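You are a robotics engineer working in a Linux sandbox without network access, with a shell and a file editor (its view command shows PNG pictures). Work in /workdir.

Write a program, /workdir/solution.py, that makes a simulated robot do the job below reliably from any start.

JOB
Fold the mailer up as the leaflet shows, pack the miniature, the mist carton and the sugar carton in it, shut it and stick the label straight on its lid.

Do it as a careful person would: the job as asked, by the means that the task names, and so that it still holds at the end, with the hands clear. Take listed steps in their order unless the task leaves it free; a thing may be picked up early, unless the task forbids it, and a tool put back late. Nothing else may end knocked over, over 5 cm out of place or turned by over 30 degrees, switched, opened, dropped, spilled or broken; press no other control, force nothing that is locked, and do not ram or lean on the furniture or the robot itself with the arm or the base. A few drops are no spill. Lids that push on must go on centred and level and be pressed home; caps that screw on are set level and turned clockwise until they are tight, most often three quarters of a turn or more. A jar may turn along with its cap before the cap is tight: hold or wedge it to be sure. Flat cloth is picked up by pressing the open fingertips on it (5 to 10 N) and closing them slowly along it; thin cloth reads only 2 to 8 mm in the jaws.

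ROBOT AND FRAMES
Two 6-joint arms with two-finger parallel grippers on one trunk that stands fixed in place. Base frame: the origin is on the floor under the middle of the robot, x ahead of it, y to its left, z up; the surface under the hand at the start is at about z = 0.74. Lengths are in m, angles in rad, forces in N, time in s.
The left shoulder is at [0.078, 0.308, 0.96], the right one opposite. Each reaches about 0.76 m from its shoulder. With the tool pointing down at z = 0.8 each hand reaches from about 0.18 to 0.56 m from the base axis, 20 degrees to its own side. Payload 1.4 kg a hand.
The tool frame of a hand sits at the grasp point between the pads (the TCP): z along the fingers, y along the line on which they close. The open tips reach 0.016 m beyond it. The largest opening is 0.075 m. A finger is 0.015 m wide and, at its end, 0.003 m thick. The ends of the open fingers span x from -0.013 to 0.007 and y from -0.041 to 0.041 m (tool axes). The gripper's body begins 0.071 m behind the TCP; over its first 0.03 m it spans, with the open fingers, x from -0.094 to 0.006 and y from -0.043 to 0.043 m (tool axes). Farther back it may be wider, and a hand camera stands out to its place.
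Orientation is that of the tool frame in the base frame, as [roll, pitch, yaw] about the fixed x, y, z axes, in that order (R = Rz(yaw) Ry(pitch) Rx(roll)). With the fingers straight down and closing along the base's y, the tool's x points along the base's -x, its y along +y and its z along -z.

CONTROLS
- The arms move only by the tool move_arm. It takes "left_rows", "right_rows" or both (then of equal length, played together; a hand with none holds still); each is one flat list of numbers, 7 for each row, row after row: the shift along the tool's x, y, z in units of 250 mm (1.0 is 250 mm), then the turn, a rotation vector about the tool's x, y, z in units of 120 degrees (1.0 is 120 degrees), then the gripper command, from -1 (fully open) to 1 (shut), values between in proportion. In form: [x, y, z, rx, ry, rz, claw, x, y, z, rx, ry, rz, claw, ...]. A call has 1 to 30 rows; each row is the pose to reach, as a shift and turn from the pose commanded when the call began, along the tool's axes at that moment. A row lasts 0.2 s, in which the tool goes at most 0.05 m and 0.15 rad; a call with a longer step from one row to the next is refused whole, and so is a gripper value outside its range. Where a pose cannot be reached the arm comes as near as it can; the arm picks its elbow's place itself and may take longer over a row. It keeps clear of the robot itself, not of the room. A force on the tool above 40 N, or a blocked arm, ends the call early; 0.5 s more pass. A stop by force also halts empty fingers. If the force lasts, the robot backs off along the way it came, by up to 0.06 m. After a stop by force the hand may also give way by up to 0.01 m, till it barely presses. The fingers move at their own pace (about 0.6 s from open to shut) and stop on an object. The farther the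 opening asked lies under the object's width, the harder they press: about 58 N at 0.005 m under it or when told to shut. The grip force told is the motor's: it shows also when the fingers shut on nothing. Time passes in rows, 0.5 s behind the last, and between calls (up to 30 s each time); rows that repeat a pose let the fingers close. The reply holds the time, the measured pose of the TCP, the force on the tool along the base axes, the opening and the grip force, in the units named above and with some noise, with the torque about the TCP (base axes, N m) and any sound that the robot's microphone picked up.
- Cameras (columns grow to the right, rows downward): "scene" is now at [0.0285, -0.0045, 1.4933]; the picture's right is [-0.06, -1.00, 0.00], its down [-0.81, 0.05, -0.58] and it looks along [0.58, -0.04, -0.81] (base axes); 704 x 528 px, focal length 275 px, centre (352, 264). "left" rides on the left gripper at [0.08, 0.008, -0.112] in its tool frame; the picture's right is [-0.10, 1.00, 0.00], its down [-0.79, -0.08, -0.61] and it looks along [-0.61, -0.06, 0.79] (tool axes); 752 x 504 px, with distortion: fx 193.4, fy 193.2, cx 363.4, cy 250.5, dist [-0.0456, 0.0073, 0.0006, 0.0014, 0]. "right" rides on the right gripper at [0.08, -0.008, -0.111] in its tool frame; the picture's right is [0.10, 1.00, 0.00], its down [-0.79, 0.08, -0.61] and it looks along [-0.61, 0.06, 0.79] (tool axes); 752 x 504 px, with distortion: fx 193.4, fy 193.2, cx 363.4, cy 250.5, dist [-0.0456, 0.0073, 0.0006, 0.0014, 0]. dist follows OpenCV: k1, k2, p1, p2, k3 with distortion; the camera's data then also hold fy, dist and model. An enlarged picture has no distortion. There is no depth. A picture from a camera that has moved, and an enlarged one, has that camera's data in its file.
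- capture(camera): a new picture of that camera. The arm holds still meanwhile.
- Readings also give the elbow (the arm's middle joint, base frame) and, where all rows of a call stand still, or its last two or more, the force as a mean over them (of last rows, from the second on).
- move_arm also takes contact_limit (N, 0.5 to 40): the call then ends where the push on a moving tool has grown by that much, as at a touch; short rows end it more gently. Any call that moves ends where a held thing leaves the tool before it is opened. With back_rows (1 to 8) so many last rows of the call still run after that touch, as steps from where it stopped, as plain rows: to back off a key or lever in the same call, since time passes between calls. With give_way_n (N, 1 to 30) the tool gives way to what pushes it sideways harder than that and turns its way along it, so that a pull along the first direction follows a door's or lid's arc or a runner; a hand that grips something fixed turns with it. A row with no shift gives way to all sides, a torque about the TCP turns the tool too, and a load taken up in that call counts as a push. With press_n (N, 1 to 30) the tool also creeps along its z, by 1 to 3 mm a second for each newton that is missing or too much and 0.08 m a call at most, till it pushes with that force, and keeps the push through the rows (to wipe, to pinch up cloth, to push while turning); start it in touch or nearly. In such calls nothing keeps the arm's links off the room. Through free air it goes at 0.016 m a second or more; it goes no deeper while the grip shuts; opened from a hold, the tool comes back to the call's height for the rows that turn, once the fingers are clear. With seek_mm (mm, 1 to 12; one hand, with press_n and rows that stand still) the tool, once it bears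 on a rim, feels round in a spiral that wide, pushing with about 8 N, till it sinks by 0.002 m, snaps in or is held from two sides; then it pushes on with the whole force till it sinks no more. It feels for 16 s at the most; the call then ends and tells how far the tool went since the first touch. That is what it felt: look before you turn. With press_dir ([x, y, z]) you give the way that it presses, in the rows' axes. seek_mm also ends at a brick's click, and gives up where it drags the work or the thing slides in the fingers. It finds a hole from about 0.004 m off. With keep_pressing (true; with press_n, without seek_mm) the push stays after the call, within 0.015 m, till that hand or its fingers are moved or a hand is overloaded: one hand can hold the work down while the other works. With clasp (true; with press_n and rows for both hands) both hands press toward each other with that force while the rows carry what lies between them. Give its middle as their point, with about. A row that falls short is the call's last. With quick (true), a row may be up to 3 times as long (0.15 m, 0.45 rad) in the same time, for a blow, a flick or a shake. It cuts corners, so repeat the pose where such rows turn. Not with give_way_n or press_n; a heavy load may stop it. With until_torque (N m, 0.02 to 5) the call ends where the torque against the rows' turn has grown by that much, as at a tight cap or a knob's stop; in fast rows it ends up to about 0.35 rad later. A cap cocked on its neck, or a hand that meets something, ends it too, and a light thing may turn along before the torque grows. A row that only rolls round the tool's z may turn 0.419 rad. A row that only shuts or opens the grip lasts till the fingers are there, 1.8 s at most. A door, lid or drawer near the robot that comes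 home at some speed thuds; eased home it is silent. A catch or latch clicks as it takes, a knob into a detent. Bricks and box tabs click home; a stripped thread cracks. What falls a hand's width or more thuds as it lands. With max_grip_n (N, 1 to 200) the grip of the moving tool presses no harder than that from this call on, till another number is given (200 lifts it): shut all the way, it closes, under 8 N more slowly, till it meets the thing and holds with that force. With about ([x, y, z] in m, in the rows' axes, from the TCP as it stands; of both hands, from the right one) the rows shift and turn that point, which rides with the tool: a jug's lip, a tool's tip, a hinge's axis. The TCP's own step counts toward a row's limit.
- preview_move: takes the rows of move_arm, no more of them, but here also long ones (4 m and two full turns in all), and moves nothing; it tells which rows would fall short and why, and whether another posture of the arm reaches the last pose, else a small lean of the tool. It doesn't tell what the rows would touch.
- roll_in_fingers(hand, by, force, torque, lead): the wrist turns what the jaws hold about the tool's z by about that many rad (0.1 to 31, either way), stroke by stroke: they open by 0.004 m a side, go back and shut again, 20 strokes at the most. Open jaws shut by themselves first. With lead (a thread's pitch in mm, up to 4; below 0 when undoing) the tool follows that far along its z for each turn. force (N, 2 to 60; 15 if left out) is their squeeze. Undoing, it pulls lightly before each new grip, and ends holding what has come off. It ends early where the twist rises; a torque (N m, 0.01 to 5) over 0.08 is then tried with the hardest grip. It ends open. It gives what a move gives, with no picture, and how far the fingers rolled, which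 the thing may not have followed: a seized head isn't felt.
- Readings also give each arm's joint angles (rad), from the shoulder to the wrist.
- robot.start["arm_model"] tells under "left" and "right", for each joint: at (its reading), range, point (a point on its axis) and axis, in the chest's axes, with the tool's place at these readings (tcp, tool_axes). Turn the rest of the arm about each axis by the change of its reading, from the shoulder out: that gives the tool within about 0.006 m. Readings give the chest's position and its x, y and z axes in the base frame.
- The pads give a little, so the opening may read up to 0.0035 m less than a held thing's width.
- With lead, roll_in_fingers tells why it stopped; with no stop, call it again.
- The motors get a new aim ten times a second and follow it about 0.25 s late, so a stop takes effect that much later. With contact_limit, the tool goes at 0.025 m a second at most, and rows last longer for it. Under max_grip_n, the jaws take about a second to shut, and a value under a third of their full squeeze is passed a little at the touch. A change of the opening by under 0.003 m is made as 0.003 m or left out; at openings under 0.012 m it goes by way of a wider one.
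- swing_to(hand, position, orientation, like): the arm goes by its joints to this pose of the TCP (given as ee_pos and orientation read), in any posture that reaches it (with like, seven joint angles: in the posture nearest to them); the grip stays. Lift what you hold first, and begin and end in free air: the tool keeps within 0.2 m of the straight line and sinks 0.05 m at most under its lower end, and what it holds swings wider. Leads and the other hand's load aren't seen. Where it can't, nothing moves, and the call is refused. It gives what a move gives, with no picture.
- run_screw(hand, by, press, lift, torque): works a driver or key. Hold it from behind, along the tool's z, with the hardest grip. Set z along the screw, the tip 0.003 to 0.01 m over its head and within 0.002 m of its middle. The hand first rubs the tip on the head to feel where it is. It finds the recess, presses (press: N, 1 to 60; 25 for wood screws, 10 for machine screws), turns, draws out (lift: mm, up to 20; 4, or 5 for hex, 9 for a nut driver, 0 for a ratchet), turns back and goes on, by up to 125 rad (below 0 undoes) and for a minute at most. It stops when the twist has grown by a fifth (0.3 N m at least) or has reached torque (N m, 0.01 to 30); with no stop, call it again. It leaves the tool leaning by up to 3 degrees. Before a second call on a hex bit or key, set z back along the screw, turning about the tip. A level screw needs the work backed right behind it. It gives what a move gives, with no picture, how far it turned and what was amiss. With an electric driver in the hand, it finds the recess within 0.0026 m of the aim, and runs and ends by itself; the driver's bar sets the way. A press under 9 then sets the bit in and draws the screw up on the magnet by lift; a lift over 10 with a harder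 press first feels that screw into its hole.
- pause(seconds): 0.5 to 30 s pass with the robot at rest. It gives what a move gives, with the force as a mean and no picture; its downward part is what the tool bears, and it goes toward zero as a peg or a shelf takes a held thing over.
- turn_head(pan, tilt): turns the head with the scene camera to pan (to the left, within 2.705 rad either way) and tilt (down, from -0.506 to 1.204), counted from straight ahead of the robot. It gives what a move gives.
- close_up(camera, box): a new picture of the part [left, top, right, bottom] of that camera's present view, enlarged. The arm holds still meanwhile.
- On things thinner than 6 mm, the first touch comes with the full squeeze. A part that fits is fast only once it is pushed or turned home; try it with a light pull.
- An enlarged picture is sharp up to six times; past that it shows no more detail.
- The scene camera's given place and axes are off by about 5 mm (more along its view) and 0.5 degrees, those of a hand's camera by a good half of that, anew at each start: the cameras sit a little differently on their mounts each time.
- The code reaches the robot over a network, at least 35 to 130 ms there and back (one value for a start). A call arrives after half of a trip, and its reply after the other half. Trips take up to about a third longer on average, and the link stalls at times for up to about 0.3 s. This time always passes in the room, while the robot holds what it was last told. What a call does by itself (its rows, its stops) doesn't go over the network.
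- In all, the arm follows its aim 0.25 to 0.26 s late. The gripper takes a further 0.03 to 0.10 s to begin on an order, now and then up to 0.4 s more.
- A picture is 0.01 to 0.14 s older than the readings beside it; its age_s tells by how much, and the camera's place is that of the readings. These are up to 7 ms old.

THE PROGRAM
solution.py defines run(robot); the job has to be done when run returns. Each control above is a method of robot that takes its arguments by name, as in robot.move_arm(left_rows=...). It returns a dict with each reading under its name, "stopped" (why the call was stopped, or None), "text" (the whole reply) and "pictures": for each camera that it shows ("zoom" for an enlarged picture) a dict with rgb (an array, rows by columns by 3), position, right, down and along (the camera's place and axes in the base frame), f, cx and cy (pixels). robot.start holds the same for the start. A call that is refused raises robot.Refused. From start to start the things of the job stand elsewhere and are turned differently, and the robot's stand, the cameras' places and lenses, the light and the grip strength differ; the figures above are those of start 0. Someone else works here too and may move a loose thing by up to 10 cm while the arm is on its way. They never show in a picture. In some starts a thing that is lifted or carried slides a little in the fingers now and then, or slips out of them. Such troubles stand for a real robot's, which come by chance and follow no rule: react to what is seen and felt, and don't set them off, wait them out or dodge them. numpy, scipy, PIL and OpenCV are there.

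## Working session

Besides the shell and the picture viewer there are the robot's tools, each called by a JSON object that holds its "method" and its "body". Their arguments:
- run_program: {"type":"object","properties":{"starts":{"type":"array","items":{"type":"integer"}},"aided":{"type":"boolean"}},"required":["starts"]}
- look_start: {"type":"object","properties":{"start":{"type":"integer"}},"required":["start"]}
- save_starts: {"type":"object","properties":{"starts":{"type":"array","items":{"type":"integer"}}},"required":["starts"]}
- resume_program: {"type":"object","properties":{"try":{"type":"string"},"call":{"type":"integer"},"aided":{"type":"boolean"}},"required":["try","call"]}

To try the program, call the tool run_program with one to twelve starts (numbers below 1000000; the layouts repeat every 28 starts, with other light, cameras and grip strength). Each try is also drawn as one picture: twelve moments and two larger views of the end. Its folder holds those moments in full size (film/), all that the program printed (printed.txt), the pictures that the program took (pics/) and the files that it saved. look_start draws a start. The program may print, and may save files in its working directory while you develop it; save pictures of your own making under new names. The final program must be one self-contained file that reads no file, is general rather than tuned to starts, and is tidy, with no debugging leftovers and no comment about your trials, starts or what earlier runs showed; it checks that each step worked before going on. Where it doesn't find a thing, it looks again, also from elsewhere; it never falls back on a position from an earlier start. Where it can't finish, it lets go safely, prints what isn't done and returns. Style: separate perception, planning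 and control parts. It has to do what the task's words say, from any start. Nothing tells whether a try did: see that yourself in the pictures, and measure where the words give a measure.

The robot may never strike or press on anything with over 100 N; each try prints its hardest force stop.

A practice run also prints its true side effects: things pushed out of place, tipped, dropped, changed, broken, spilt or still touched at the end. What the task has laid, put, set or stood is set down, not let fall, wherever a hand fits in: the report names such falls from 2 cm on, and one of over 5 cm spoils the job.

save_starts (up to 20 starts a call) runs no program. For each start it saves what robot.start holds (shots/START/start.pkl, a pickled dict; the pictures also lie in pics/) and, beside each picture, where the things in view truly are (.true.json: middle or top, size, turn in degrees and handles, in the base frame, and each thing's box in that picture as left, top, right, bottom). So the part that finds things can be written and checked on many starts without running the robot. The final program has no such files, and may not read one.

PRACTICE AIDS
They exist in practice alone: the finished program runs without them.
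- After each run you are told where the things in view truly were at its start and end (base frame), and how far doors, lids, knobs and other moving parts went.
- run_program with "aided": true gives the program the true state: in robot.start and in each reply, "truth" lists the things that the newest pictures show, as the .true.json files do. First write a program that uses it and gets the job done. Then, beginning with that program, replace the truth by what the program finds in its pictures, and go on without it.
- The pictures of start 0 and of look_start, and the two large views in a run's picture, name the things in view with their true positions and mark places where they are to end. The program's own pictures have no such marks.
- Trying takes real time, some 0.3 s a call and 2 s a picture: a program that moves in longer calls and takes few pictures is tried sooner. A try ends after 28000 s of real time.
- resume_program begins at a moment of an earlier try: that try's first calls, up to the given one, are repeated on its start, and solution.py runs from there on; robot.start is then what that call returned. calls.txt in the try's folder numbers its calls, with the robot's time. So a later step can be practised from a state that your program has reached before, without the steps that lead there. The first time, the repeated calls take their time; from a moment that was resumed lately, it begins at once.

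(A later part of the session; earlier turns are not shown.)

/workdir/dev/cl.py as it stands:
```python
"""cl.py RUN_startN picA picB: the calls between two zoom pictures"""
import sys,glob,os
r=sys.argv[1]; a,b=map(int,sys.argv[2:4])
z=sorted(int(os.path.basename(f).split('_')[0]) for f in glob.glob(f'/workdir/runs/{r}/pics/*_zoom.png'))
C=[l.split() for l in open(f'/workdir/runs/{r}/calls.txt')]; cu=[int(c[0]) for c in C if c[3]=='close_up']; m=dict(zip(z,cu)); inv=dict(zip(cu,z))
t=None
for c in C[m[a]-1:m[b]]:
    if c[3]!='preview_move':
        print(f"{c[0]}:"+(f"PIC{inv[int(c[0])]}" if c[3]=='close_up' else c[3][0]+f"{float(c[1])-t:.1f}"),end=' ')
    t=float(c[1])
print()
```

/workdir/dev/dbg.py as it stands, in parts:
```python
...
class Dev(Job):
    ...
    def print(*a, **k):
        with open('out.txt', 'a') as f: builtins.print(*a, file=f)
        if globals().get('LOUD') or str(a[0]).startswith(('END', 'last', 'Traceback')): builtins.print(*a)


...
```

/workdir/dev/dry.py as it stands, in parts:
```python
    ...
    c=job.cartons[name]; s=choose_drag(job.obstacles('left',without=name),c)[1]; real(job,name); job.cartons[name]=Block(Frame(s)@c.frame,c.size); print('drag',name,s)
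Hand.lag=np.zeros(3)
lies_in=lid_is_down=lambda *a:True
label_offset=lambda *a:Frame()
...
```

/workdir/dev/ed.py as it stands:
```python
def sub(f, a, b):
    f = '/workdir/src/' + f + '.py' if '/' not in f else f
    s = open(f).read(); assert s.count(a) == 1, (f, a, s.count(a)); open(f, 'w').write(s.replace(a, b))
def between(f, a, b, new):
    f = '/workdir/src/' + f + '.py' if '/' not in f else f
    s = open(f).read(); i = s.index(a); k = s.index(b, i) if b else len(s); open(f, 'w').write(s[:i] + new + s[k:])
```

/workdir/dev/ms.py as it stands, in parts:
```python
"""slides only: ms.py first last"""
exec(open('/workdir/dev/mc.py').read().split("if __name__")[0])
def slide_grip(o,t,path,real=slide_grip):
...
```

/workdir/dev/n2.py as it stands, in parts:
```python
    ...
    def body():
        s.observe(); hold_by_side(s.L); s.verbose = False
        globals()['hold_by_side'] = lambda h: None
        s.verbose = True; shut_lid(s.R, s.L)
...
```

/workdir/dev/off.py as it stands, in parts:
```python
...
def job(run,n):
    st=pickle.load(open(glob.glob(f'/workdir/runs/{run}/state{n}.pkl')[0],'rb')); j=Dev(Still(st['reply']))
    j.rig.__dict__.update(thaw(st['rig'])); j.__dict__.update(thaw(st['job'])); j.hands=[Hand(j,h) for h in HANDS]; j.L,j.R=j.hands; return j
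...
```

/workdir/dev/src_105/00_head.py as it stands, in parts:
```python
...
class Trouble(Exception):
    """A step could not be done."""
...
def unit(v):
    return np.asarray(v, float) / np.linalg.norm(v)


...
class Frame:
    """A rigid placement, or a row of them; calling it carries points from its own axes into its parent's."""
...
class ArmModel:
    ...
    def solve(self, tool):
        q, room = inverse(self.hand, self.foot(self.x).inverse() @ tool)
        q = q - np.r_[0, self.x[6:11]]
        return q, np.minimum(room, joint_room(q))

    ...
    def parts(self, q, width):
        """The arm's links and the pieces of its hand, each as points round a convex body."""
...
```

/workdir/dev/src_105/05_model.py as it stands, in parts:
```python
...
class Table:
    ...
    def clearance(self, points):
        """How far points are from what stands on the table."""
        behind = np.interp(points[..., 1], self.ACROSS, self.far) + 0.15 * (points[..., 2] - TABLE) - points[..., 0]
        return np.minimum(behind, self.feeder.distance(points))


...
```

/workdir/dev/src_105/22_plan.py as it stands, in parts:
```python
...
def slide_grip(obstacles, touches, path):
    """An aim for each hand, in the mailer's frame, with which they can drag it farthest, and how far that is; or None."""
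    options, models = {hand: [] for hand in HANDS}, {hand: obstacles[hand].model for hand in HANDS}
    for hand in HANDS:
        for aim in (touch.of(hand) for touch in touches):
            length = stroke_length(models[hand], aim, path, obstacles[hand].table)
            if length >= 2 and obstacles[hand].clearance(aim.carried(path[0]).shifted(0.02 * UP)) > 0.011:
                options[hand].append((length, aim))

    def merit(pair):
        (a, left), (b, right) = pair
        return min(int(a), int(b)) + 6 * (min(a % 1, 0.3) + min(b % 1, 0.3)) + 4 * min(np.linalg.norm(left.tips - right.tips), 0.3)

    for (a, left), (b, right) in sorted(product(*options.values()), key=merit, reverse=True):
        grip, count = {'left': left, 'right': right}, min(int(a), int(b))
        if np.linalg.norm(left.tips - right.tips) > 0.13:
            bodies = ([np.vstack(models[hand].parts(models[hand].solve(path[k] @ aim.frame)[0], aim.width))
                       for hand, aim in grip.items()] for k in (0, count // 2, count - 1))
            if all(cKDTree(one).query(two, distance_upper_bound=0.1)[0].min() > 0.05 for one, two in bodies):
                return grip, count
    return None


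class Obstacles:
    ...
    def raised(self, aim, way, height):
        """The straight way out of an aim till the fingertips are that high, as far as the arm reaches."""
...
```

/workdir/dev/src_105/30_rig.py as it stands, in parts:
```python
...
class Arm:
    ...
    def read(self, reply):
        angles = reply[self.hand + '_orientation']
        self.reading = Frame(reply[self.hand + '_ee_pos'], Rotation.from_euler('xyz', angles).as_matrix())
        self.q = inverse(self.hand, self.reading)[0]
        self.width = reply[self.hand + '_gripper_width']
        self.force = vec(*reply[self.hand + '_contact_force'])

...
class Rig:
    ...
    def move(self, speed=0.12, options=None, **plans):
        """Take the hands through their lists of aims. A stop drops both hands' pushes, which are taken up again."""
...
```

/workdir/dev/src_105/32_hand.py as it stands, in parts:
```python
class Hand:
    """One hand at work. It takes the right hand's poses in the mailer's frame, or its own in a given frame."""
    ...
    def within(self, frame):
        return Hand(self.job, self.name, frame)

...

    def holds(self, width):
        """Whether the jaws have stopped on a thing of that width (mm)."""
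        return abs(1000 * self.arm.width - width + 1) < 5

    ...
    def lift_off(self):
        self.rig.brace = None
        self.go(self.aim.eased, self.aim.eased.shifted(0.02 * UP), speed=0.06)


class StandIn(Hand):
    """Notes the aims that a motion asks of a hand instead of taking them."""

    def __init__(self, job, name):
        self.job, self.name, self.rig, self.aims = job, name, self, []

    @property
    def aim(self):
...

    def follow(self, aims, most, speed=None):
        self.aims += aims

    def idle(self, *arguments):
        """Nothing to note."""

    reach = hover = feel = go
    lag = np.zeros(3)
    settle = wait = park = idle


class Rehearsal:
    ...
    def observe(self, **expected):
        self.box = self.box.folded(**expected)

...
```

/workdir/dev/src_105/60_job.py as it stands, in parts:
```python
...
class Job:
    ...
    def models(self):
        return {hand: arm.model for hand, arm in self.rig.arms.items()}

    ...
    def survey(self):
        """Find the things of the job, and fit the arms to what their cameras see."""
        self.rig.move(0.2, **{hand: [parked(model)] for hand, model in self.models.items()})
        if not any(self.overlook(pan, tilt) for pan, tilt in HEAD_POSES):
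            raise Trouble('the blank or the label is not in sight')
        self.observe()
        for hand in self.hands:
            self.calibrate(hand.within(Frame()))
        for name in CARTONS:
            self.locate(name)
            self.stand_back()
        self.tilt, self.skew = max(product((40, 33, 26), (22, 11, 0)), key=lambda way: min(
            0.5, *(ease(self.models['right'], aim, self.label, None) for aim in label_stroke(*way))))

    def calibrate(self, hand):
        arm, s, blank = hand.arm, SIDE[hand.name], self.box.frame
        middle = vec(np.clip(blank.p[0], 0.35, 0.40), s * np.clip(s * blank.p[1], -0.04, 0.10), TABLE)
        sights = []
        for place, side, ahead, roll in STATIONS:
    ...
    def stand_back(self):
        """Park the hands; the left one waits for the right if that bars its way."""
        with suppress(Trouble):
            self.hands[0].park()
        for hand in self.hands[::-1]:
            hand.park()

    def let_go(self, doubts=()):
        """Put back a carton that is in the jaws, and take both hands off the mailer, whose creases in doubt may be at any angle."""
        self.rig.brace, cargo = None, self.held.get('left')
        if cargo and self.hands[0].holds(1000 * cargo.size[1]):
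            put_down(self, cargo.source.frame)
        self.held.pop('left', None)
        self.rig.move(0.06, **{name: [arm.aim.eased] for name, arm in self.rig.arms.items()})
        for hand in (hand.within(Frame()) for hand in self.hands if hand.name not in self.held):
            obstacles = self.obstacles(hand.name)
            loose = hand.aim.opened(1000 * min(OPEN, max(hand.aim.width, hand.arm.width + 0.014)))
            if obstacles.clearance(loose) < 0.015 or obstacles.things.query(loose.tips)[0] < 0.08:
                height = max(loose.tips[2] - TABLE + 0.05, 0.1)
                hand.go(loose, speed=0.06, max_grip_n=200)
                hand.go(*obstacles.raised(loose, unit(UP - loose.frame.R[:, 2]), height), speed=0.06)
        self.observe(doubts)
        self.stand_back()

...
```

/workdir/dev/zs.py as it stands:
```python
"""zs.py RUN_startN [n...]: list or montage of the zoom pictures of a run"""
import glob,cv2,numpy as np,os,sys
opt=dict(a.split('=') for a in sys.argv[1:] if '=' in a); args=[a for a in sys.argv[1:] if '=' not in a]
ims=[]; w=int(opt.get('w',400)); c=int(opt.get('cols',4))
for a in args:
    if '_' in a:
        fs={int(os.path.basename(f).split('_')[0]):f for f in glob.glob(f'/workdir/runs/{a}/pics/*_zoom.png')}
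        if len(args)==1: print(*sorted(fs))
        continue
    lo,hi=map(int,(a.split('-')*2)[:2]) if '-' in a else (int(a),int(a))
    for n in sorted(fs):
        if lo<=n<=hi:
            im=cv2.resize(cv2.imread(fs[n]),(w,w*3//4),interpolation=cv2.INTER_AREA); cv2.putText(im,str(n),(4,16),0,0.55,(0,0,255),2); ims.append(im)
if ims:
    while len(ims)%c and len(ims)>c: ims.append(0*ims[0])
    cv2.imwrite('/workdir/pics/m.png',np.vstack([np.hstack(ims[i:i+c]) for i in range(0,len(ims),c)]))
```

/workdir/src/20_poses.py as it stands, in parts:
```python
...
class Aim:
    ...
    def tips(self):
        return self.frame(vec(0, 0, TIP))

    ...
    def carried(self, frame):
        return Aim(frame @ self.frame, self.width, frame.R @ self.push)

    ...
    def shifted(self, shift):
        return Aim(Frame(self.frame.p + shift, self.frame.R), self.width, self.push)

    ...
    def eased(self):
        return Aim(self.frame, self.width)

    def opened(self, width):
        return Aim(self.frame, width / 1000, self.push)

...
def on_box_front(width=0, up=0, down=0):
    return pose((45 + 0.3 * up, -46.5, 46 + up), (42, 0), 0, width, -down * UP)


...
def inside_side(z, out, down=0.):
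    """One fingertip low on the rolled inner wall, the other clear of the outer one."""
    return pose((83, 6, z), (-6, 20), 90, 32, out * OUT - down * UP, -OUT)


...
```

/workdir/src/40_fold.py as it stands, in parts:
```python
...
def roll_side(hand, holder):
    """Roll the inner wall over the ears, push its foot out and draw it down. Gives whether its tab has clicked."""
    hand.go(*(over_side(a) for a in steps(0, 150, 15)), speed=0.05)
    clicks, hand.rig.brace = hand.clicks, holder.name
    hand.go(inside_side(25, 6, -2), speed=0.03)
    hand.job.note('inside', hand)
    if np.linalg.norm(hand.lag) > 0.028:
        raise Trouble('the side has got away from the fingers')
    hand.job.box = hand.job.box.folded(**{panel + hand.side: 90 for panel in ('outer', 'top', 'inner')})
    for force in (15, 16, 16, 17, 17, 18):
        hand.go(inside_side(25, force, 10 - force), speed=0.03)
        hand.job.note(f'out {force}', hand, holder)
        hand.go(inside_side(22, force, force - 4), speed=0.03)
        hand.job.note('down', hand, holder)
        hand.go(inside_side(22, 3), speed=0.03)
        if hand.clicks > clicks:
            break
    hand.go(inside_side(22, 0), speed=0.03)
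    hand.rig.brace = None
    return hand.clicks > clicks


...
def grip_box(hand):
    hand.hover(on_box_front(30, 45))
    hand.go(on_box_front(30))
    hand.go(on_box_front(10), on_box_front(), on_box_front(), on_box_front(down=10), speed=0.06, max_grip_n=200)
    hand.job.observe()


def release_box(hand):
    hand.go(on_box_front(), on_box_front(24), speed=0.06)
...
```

View /workdir/pics/m.png

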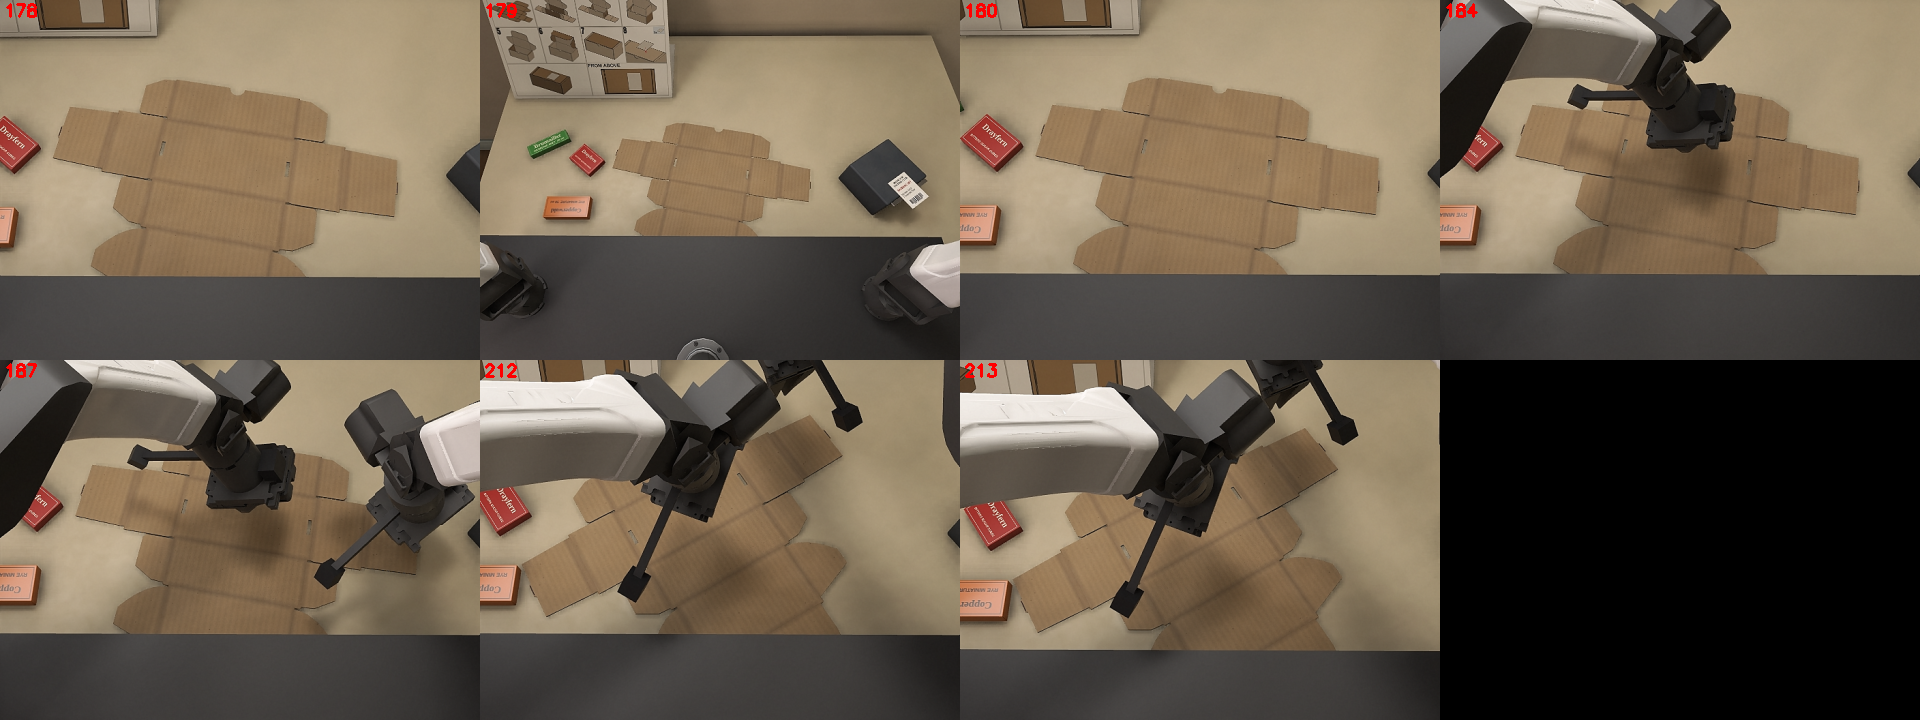

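```bash
cd /workdir; cat > /tmp/e2.py <<'E'
exec(open('/workdir/dev/ed.py').read())
sub('22_plan',"""        if np.linalg.norm(left.tips - right.tips) > 0.13:
            bodies = ([np.vstack(models[hand].parts(models[hand].solve(path[k] @ aim.frame)[0], aim.width))
                       for hand, aim in grip.items()] for k in (0, count // 2, count - 1))
            if all(cKDTree(one).query(two, distance_upper_bound=0.1)[0].min() > 0.05 for one, two in bodies):
                return grip, count
""","""        if np.linalg.norm(left.tips - right.tips) > 0.13:
            bodies = ([body(hand, aim.carried(path[k])) for hand, aim in grip.items()] for k in (count - 1, 0, count // 2))
            if all(cKDTree(one).query(two, distance_upper_bound=0.1)[0].min() > 0.06 for one, two in bodies):
                return grip, count
""")
sub('22_plan',"""    for (a, left), (b, right) in sorted(product(""","""    def body(hand, aim):
        postures = [models[hand].solve(aim.shifted(up * UP).frame)[0] for up in (0, 0.03)]
        return np.vstack([part for q in postures for part in models[hand].parts(q, aim.width)])

    for (a, left), (b, right) in sorted(product(""")
sub('60_job',"""        self.rig.move(0.06, **{name: [arm.aim.eased] for name, arm in self.rig.arms.items()})
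        for hand in (hand.within(Frame()) for hand in self.hands if hand.name not in self.held):
            obstacles = self.obstacles(hand.name)
            loose = hand.aim.opened(1000 * min(OPEN, max(hand.aim.width, hand.arm.width + 0.014)))
            if obstacles.clearance(loose) < 0.015 or obstacles.things.query(loose.tips)[0] < 0.08:
                height = max(loose.tips[2] - TABLE + 0.05, 0.1)
                hand.go(loose, speed=0.06, max_grip_n=200)
                hand.go(*obstacles.raised(loose, unit(UP - loose.frame.R[:, 2]), height), speed=0.06)
        self.observe(doubts)
""","""        with suppress(Trouble):
            self.rig.move(0.06, **{name: [arm.aim.eased] for name, arm in self.rig.arms.items()})
        for hand in self.hands:
            if hand.name not in self.held:
                with suppress(Trouble):
                    hand.within(Frame()).withdraw()
        self.observe(doubts)
""")
sub('32_hand',"""        self.go(self.aim.eased, self.aim.eased.shifted(0.02 * UP), speed=0.06)
""","""        self.go(self.aim.eased, self.aim.eased.shifted(0.02 * UP), speed=0.06)

    def withdraw(self):
        \"\"\"Loosen the jaws and draw them up and back, if they are near a thing.\"\"\"
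        obstacles = self.job.obstacles(self.name)
        loose = self.aim.eased.opened(1000 * min(OPEN, max(self.aim.width, self.arm.width + 0.014)))
        if obstacles.clearance(loose) < 0.015 or obstacles.things.query(loose.tips)[0] < 0.08:
            self.go(loose, speed=0.06, max_grip_n=200)
            self.go(*obstacles.raised(loose, unit(UP - loose.frame.R[:, 2]), max(loose.tips[2] - TABLE + 0.05, 0.1)), speed=0.06)
""")
sub('40_fold',"""        hand.go(inside_side(22, 3), speed=0.03)
        if hand.clicks > clicks:
            break
    hand.go(inside_side(22, 0), speed=0.03)
""","""        hand.go(inside_side(22, 3), speed=0.03)
        if force > 15:
            hand.job.observe()
        if hand.clicks > clicks:
            break
    hand.go(inside_side(22, 0), speed=0.03)
""")
sub('40_fold',"""on_box_front(down=10), speed=0.06, max_grip_n=200)
    hand.job.observe()
""","""on_box_front(down=10), speed=0.06, max_grip_n=200)
    hand.job.observe()
""")
E
python3 /tmp/e2.py; sed -n 1,125p src/05_model.py | grep -n "class Mailer" -A62; python3 dev/zs.py 105_start409 1027-1128 w=480 cols=4
```

```text
52:class Mailer:
53-    """The floor's frame on the table and how far each crease is folded (degrees)."""
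54-
55-    def __init__(self, frame, angles=None):
56-        self.frame, self.angles = frame, {**dict.fromkeys(list(PANELS)[1:], 0.), **(angles or {})}
57-        self.places = {'floor': frame}
58-
59-    def folded(self, **angles):
60-        return Mailer(self.frame, {**self.angles, **angles})
61-
62-    @property
63-    def shut(self):
64-        return self.angles['lid'] > 75
65-
66-    @property
67-    def stands_open(self):
68-        return self.angles['innerL'] > 60 and not self.shut
69-
70-    @property
71-    def loose(self):
72-        """The creases that nothing holds at a known angle."""
73-        if self.angles['innerL'] > 60:
74-            return [] if self.shut else ['lid'] + [name for name in ('flap', 'wingL', 'wingR') if self.angles[name] > 20]
75-        return [name for name, angle in self.angles.items() if max(angle, self.angles.get(PANELS[name][0], 0)) > 20]
76-
77-    def place(self, name):
78-        """What carries a panel from the flat blank's axes to where it is."""
79-        if name not in self.places:
80-            parent, crease, way, _ = PANELS[name]
81-            turn = rotv(np.radians(self.angles[name]) * vec(way[1], -way[0], 0))
82-            self.places[name] = self.place(parent) @ Frame(crease - turn @ crease, turn)
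83-        return self.places[name]
84-
85-    def outline(self, name):
86-        return self.place(name)(PANELS[name][3])
87-
88-    @property
89-    def corners(self):
90-        return np.vstack([self.outline(name) for name in PANELS])
91-
92-    @property
93-    def points(self):
94-        return np.vstack([self.place(name)(points) for name, points in PANEL_POINTS.items()])
95-
96-
97-CARTONS = {'miniature': mm(98, 48, 20), 'mist carton': mm(98, 30, 17), 'sugar carton': mm(70, 50, 16)}
98-LABEL, FEEDER = mm(48, 66, 0), mm(120, 118, 75)
99-
100-
101-class Block:
102-    """A box that stands level; its frame lies in the middle of its foot."""
103-
104-    def __init__(self, frame, size):
105-        self.frame, self.size = frame, np.array(size, float)
106-
107-    @property
108-    def corners(self):
109-        return self.frame(lattice((-0.5, -0.5, 0), (0.5, 0.5, 1), 1) * self.size)
110-
111-    @property
112-    def points(self):
113-        return self.frame(lattice(self.size * (-0.5, -0.5, 0), self.size * (0.5, 0.5, 1), 0.009))
114-
```

View /workdir/pics/m.png

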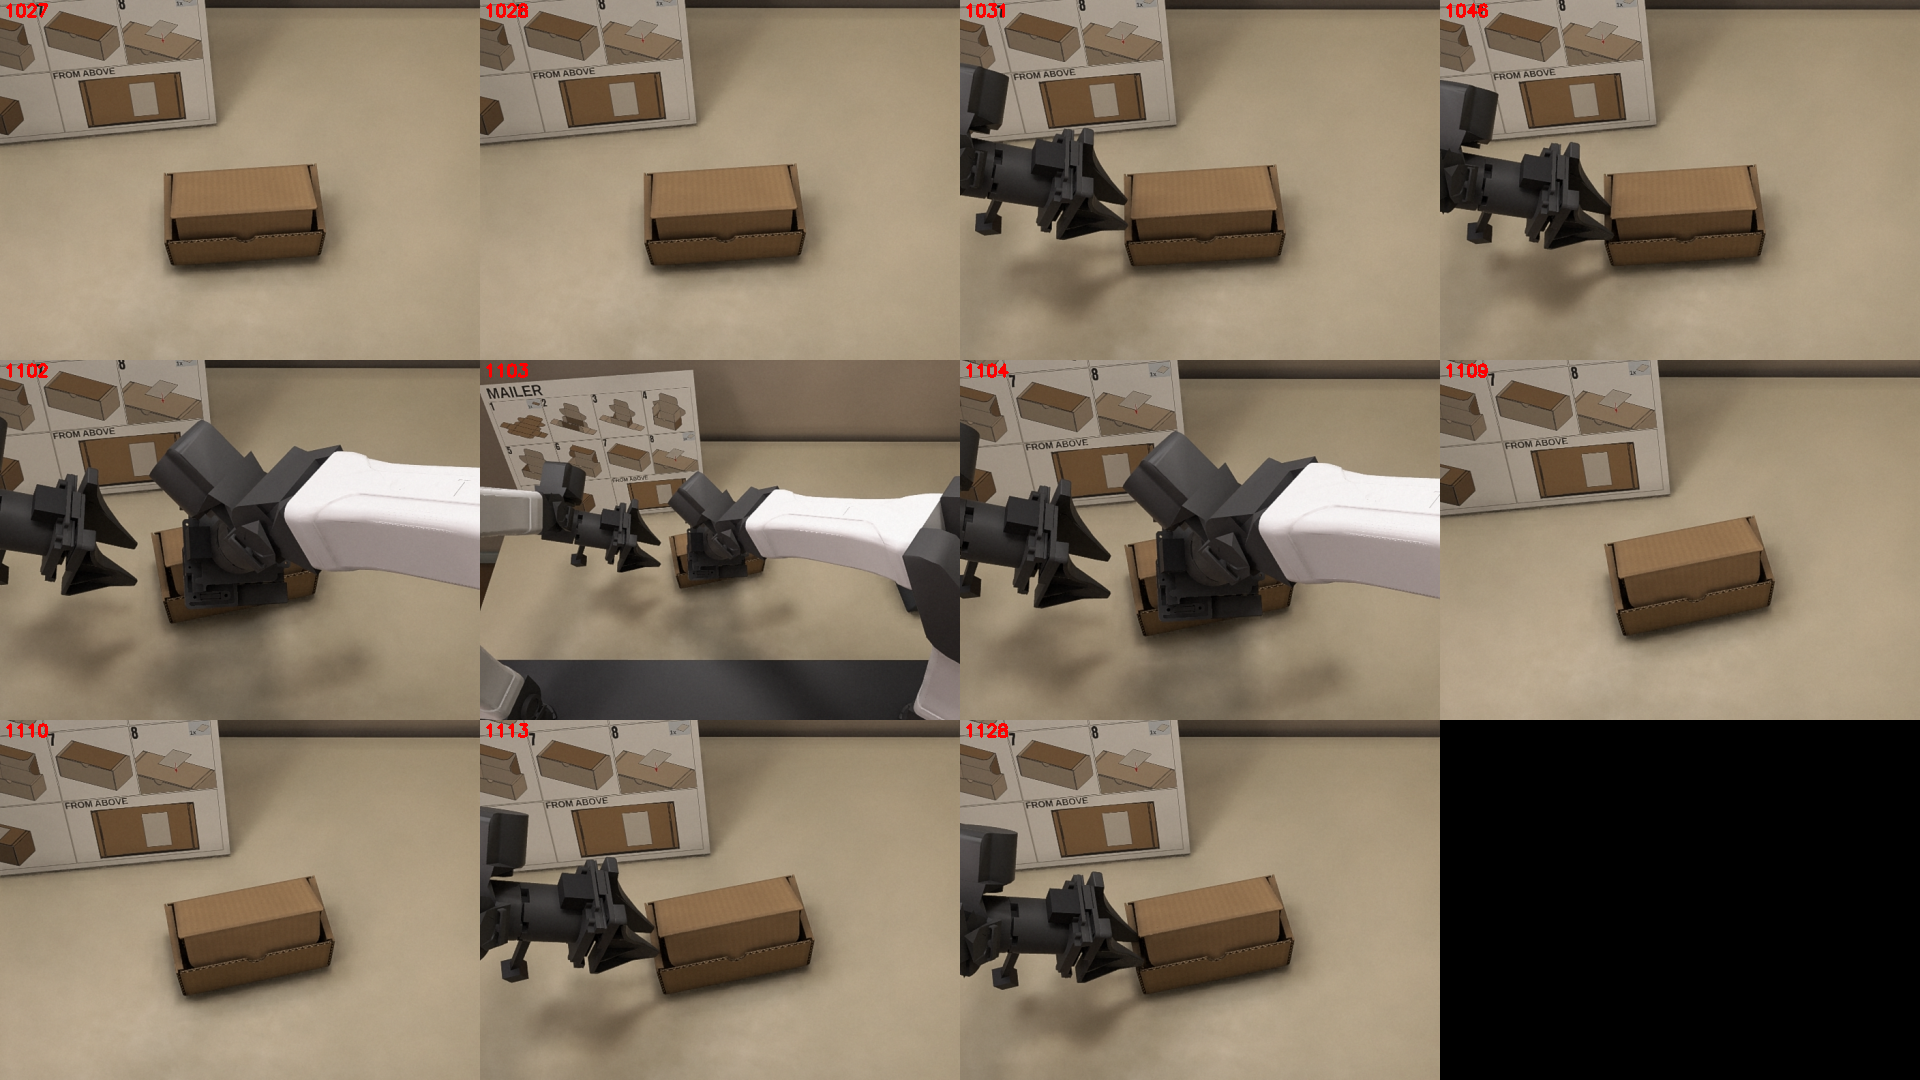

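```bash
cd /workdir; cat runs/105_start409/printed.txt; python3 dev/zs.py 105_start409 | tr ' ' '\n' | awk '$1>900' | tr '\n' ' '; python3 dev/cl.py 105_start409 940 1220 2>&1 | tail -1| cut -c1-1800; python3 dev/zs.py 105_start409 940-1026 1129-1230 w=400 cols=5
```

```text
shutting the lid: the flap does not go in
918 921 926 949 952 967 1027 1028 1031 1046 1102 1103 1104 1109 1110 1113 1128 1178 1179 1180 1199 1200 1234 KeyError: 940
```

View /workdir/pics/m.png

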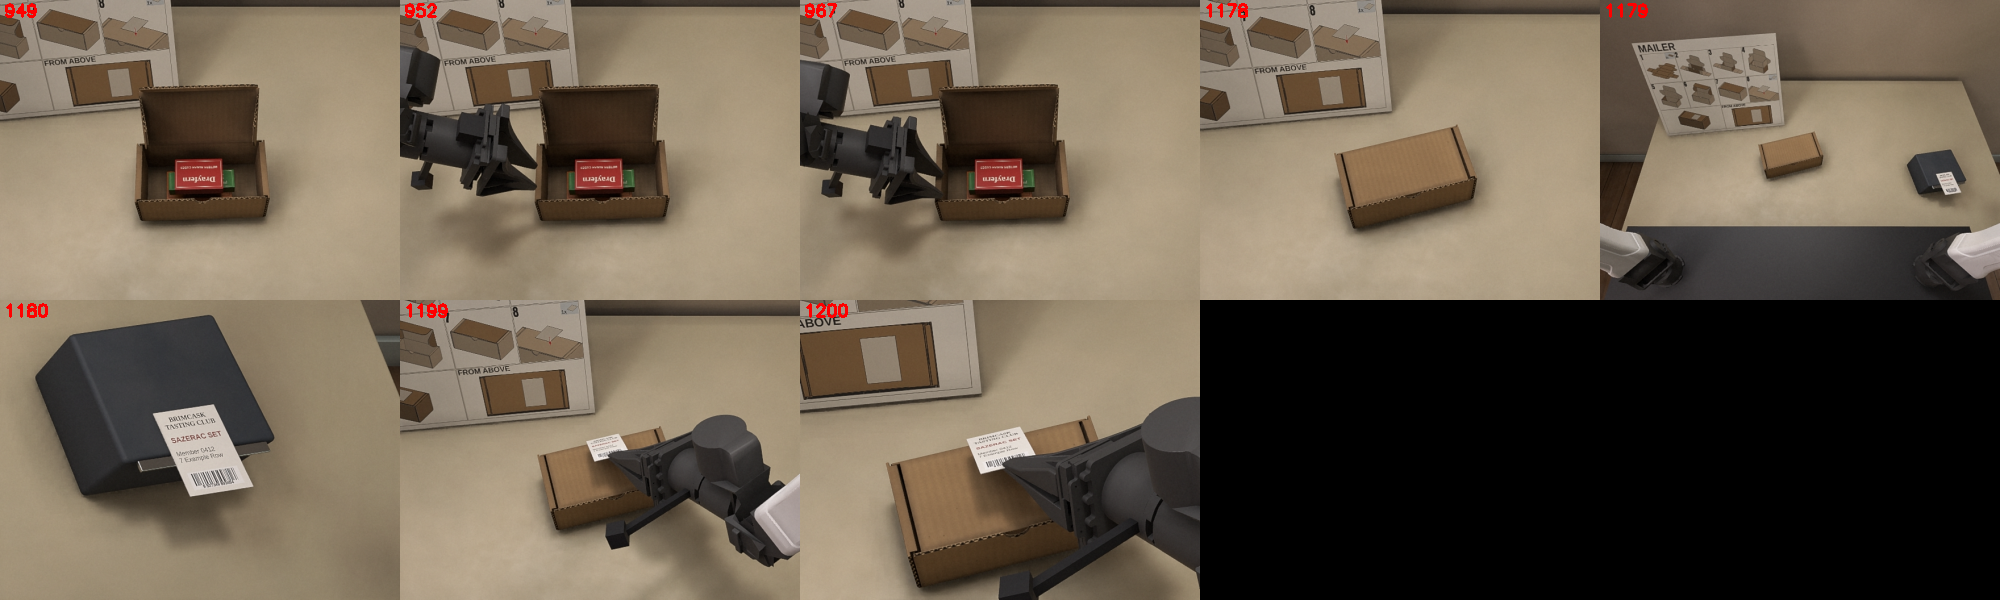

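```bash
cd /workdir; cat > /tmp/e3.py <<'E'
exec(open('/workdir/dev/ed.py').read())
sub('32_hand',"""    def holds(self, width):
        \"\"\"Whether the jaws have stopped""","""    @property
    def empty(self):
        \"\"\"Whether the jaws have shut on nothing.\"\"\"
        return self.arm.width < CARD / 4

    def holds(self, width):
        \"\"\"Whether the jaws have stopped""")
sub('32_hand',"    lag = np.zeros(3)\n","    lag, empty = np.zeros(3), False\n")
sub('40_fold',"""    hand.go(on_box_front(10), on_box_front(), on_box_front(), on_box_front(down=10), speed=0.06, max_grip_n=200)
    hand.job.observe()
""","""    hand.go(on_box_front(10), on_box_front(), on_box_front(), on_box_front(down=10), speed=0.06, max_grip_n=200)
    if hand.empty:
        raise Trouble('the jaws have missed the front wall')
    hand.job.observe()
""")
sub('60_job',"""                self.stand_back()
                self.observe()
            except Trouble as trouble:
                print(f'making room: {trouble}')
                self.let_go()
""","""                self.stand_back()
            except Trouble as trouble:
                print(f'making room: {trouble}')
                self.let_go()
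            self.observe()
            if not self.recognised:
                break
""")
s=open('/workdir/dev/mc.py').read().replace("Hand.lag=np.zeros(3)\n","Hand.lag=np.zeros(3); Hand.empty=False\n"); open('/workdir/dev/mc.py','w').write(s)
E
python3 /tmp/e3.py; grep -n "def observe" -A4 dev/dry.py; python3 dev/cl.py 105_start409 967 1031
```

```text
29:    def observe(s,d=(),**e): s.box=s.box.folded(**e); s.recognised=True
30-    def seek_label(s): return True
31-    def back_angle(s): return s.box.angles['back']
32-    def lies_flat(s,p): return np.random.rand()<0.3
33-    def label_offset(s,e): return Frame()
912:PIC967 914:m5.2 916:m1.1 918:m0.9 920:m1.6 922:m1.4 924:m1.2 926:m0.9 928:m1.0 930:m1.0 932:m1.0 934:m1.0 936:m0.9 938:m1.4 940:m1.7 942:m2.6 944:m1.2 946:m0.8 948:m0.8 950:m0.7 952:m0.7 954:m0.8 956:m0.7 958:m0.8 960:m0.8 962:m0.8 964:m1.5 966:m2.5 968:m5.8 970:m4.9 971:PIC1027 972:PIC1028 974:m4.7 975:PIC1031 
```

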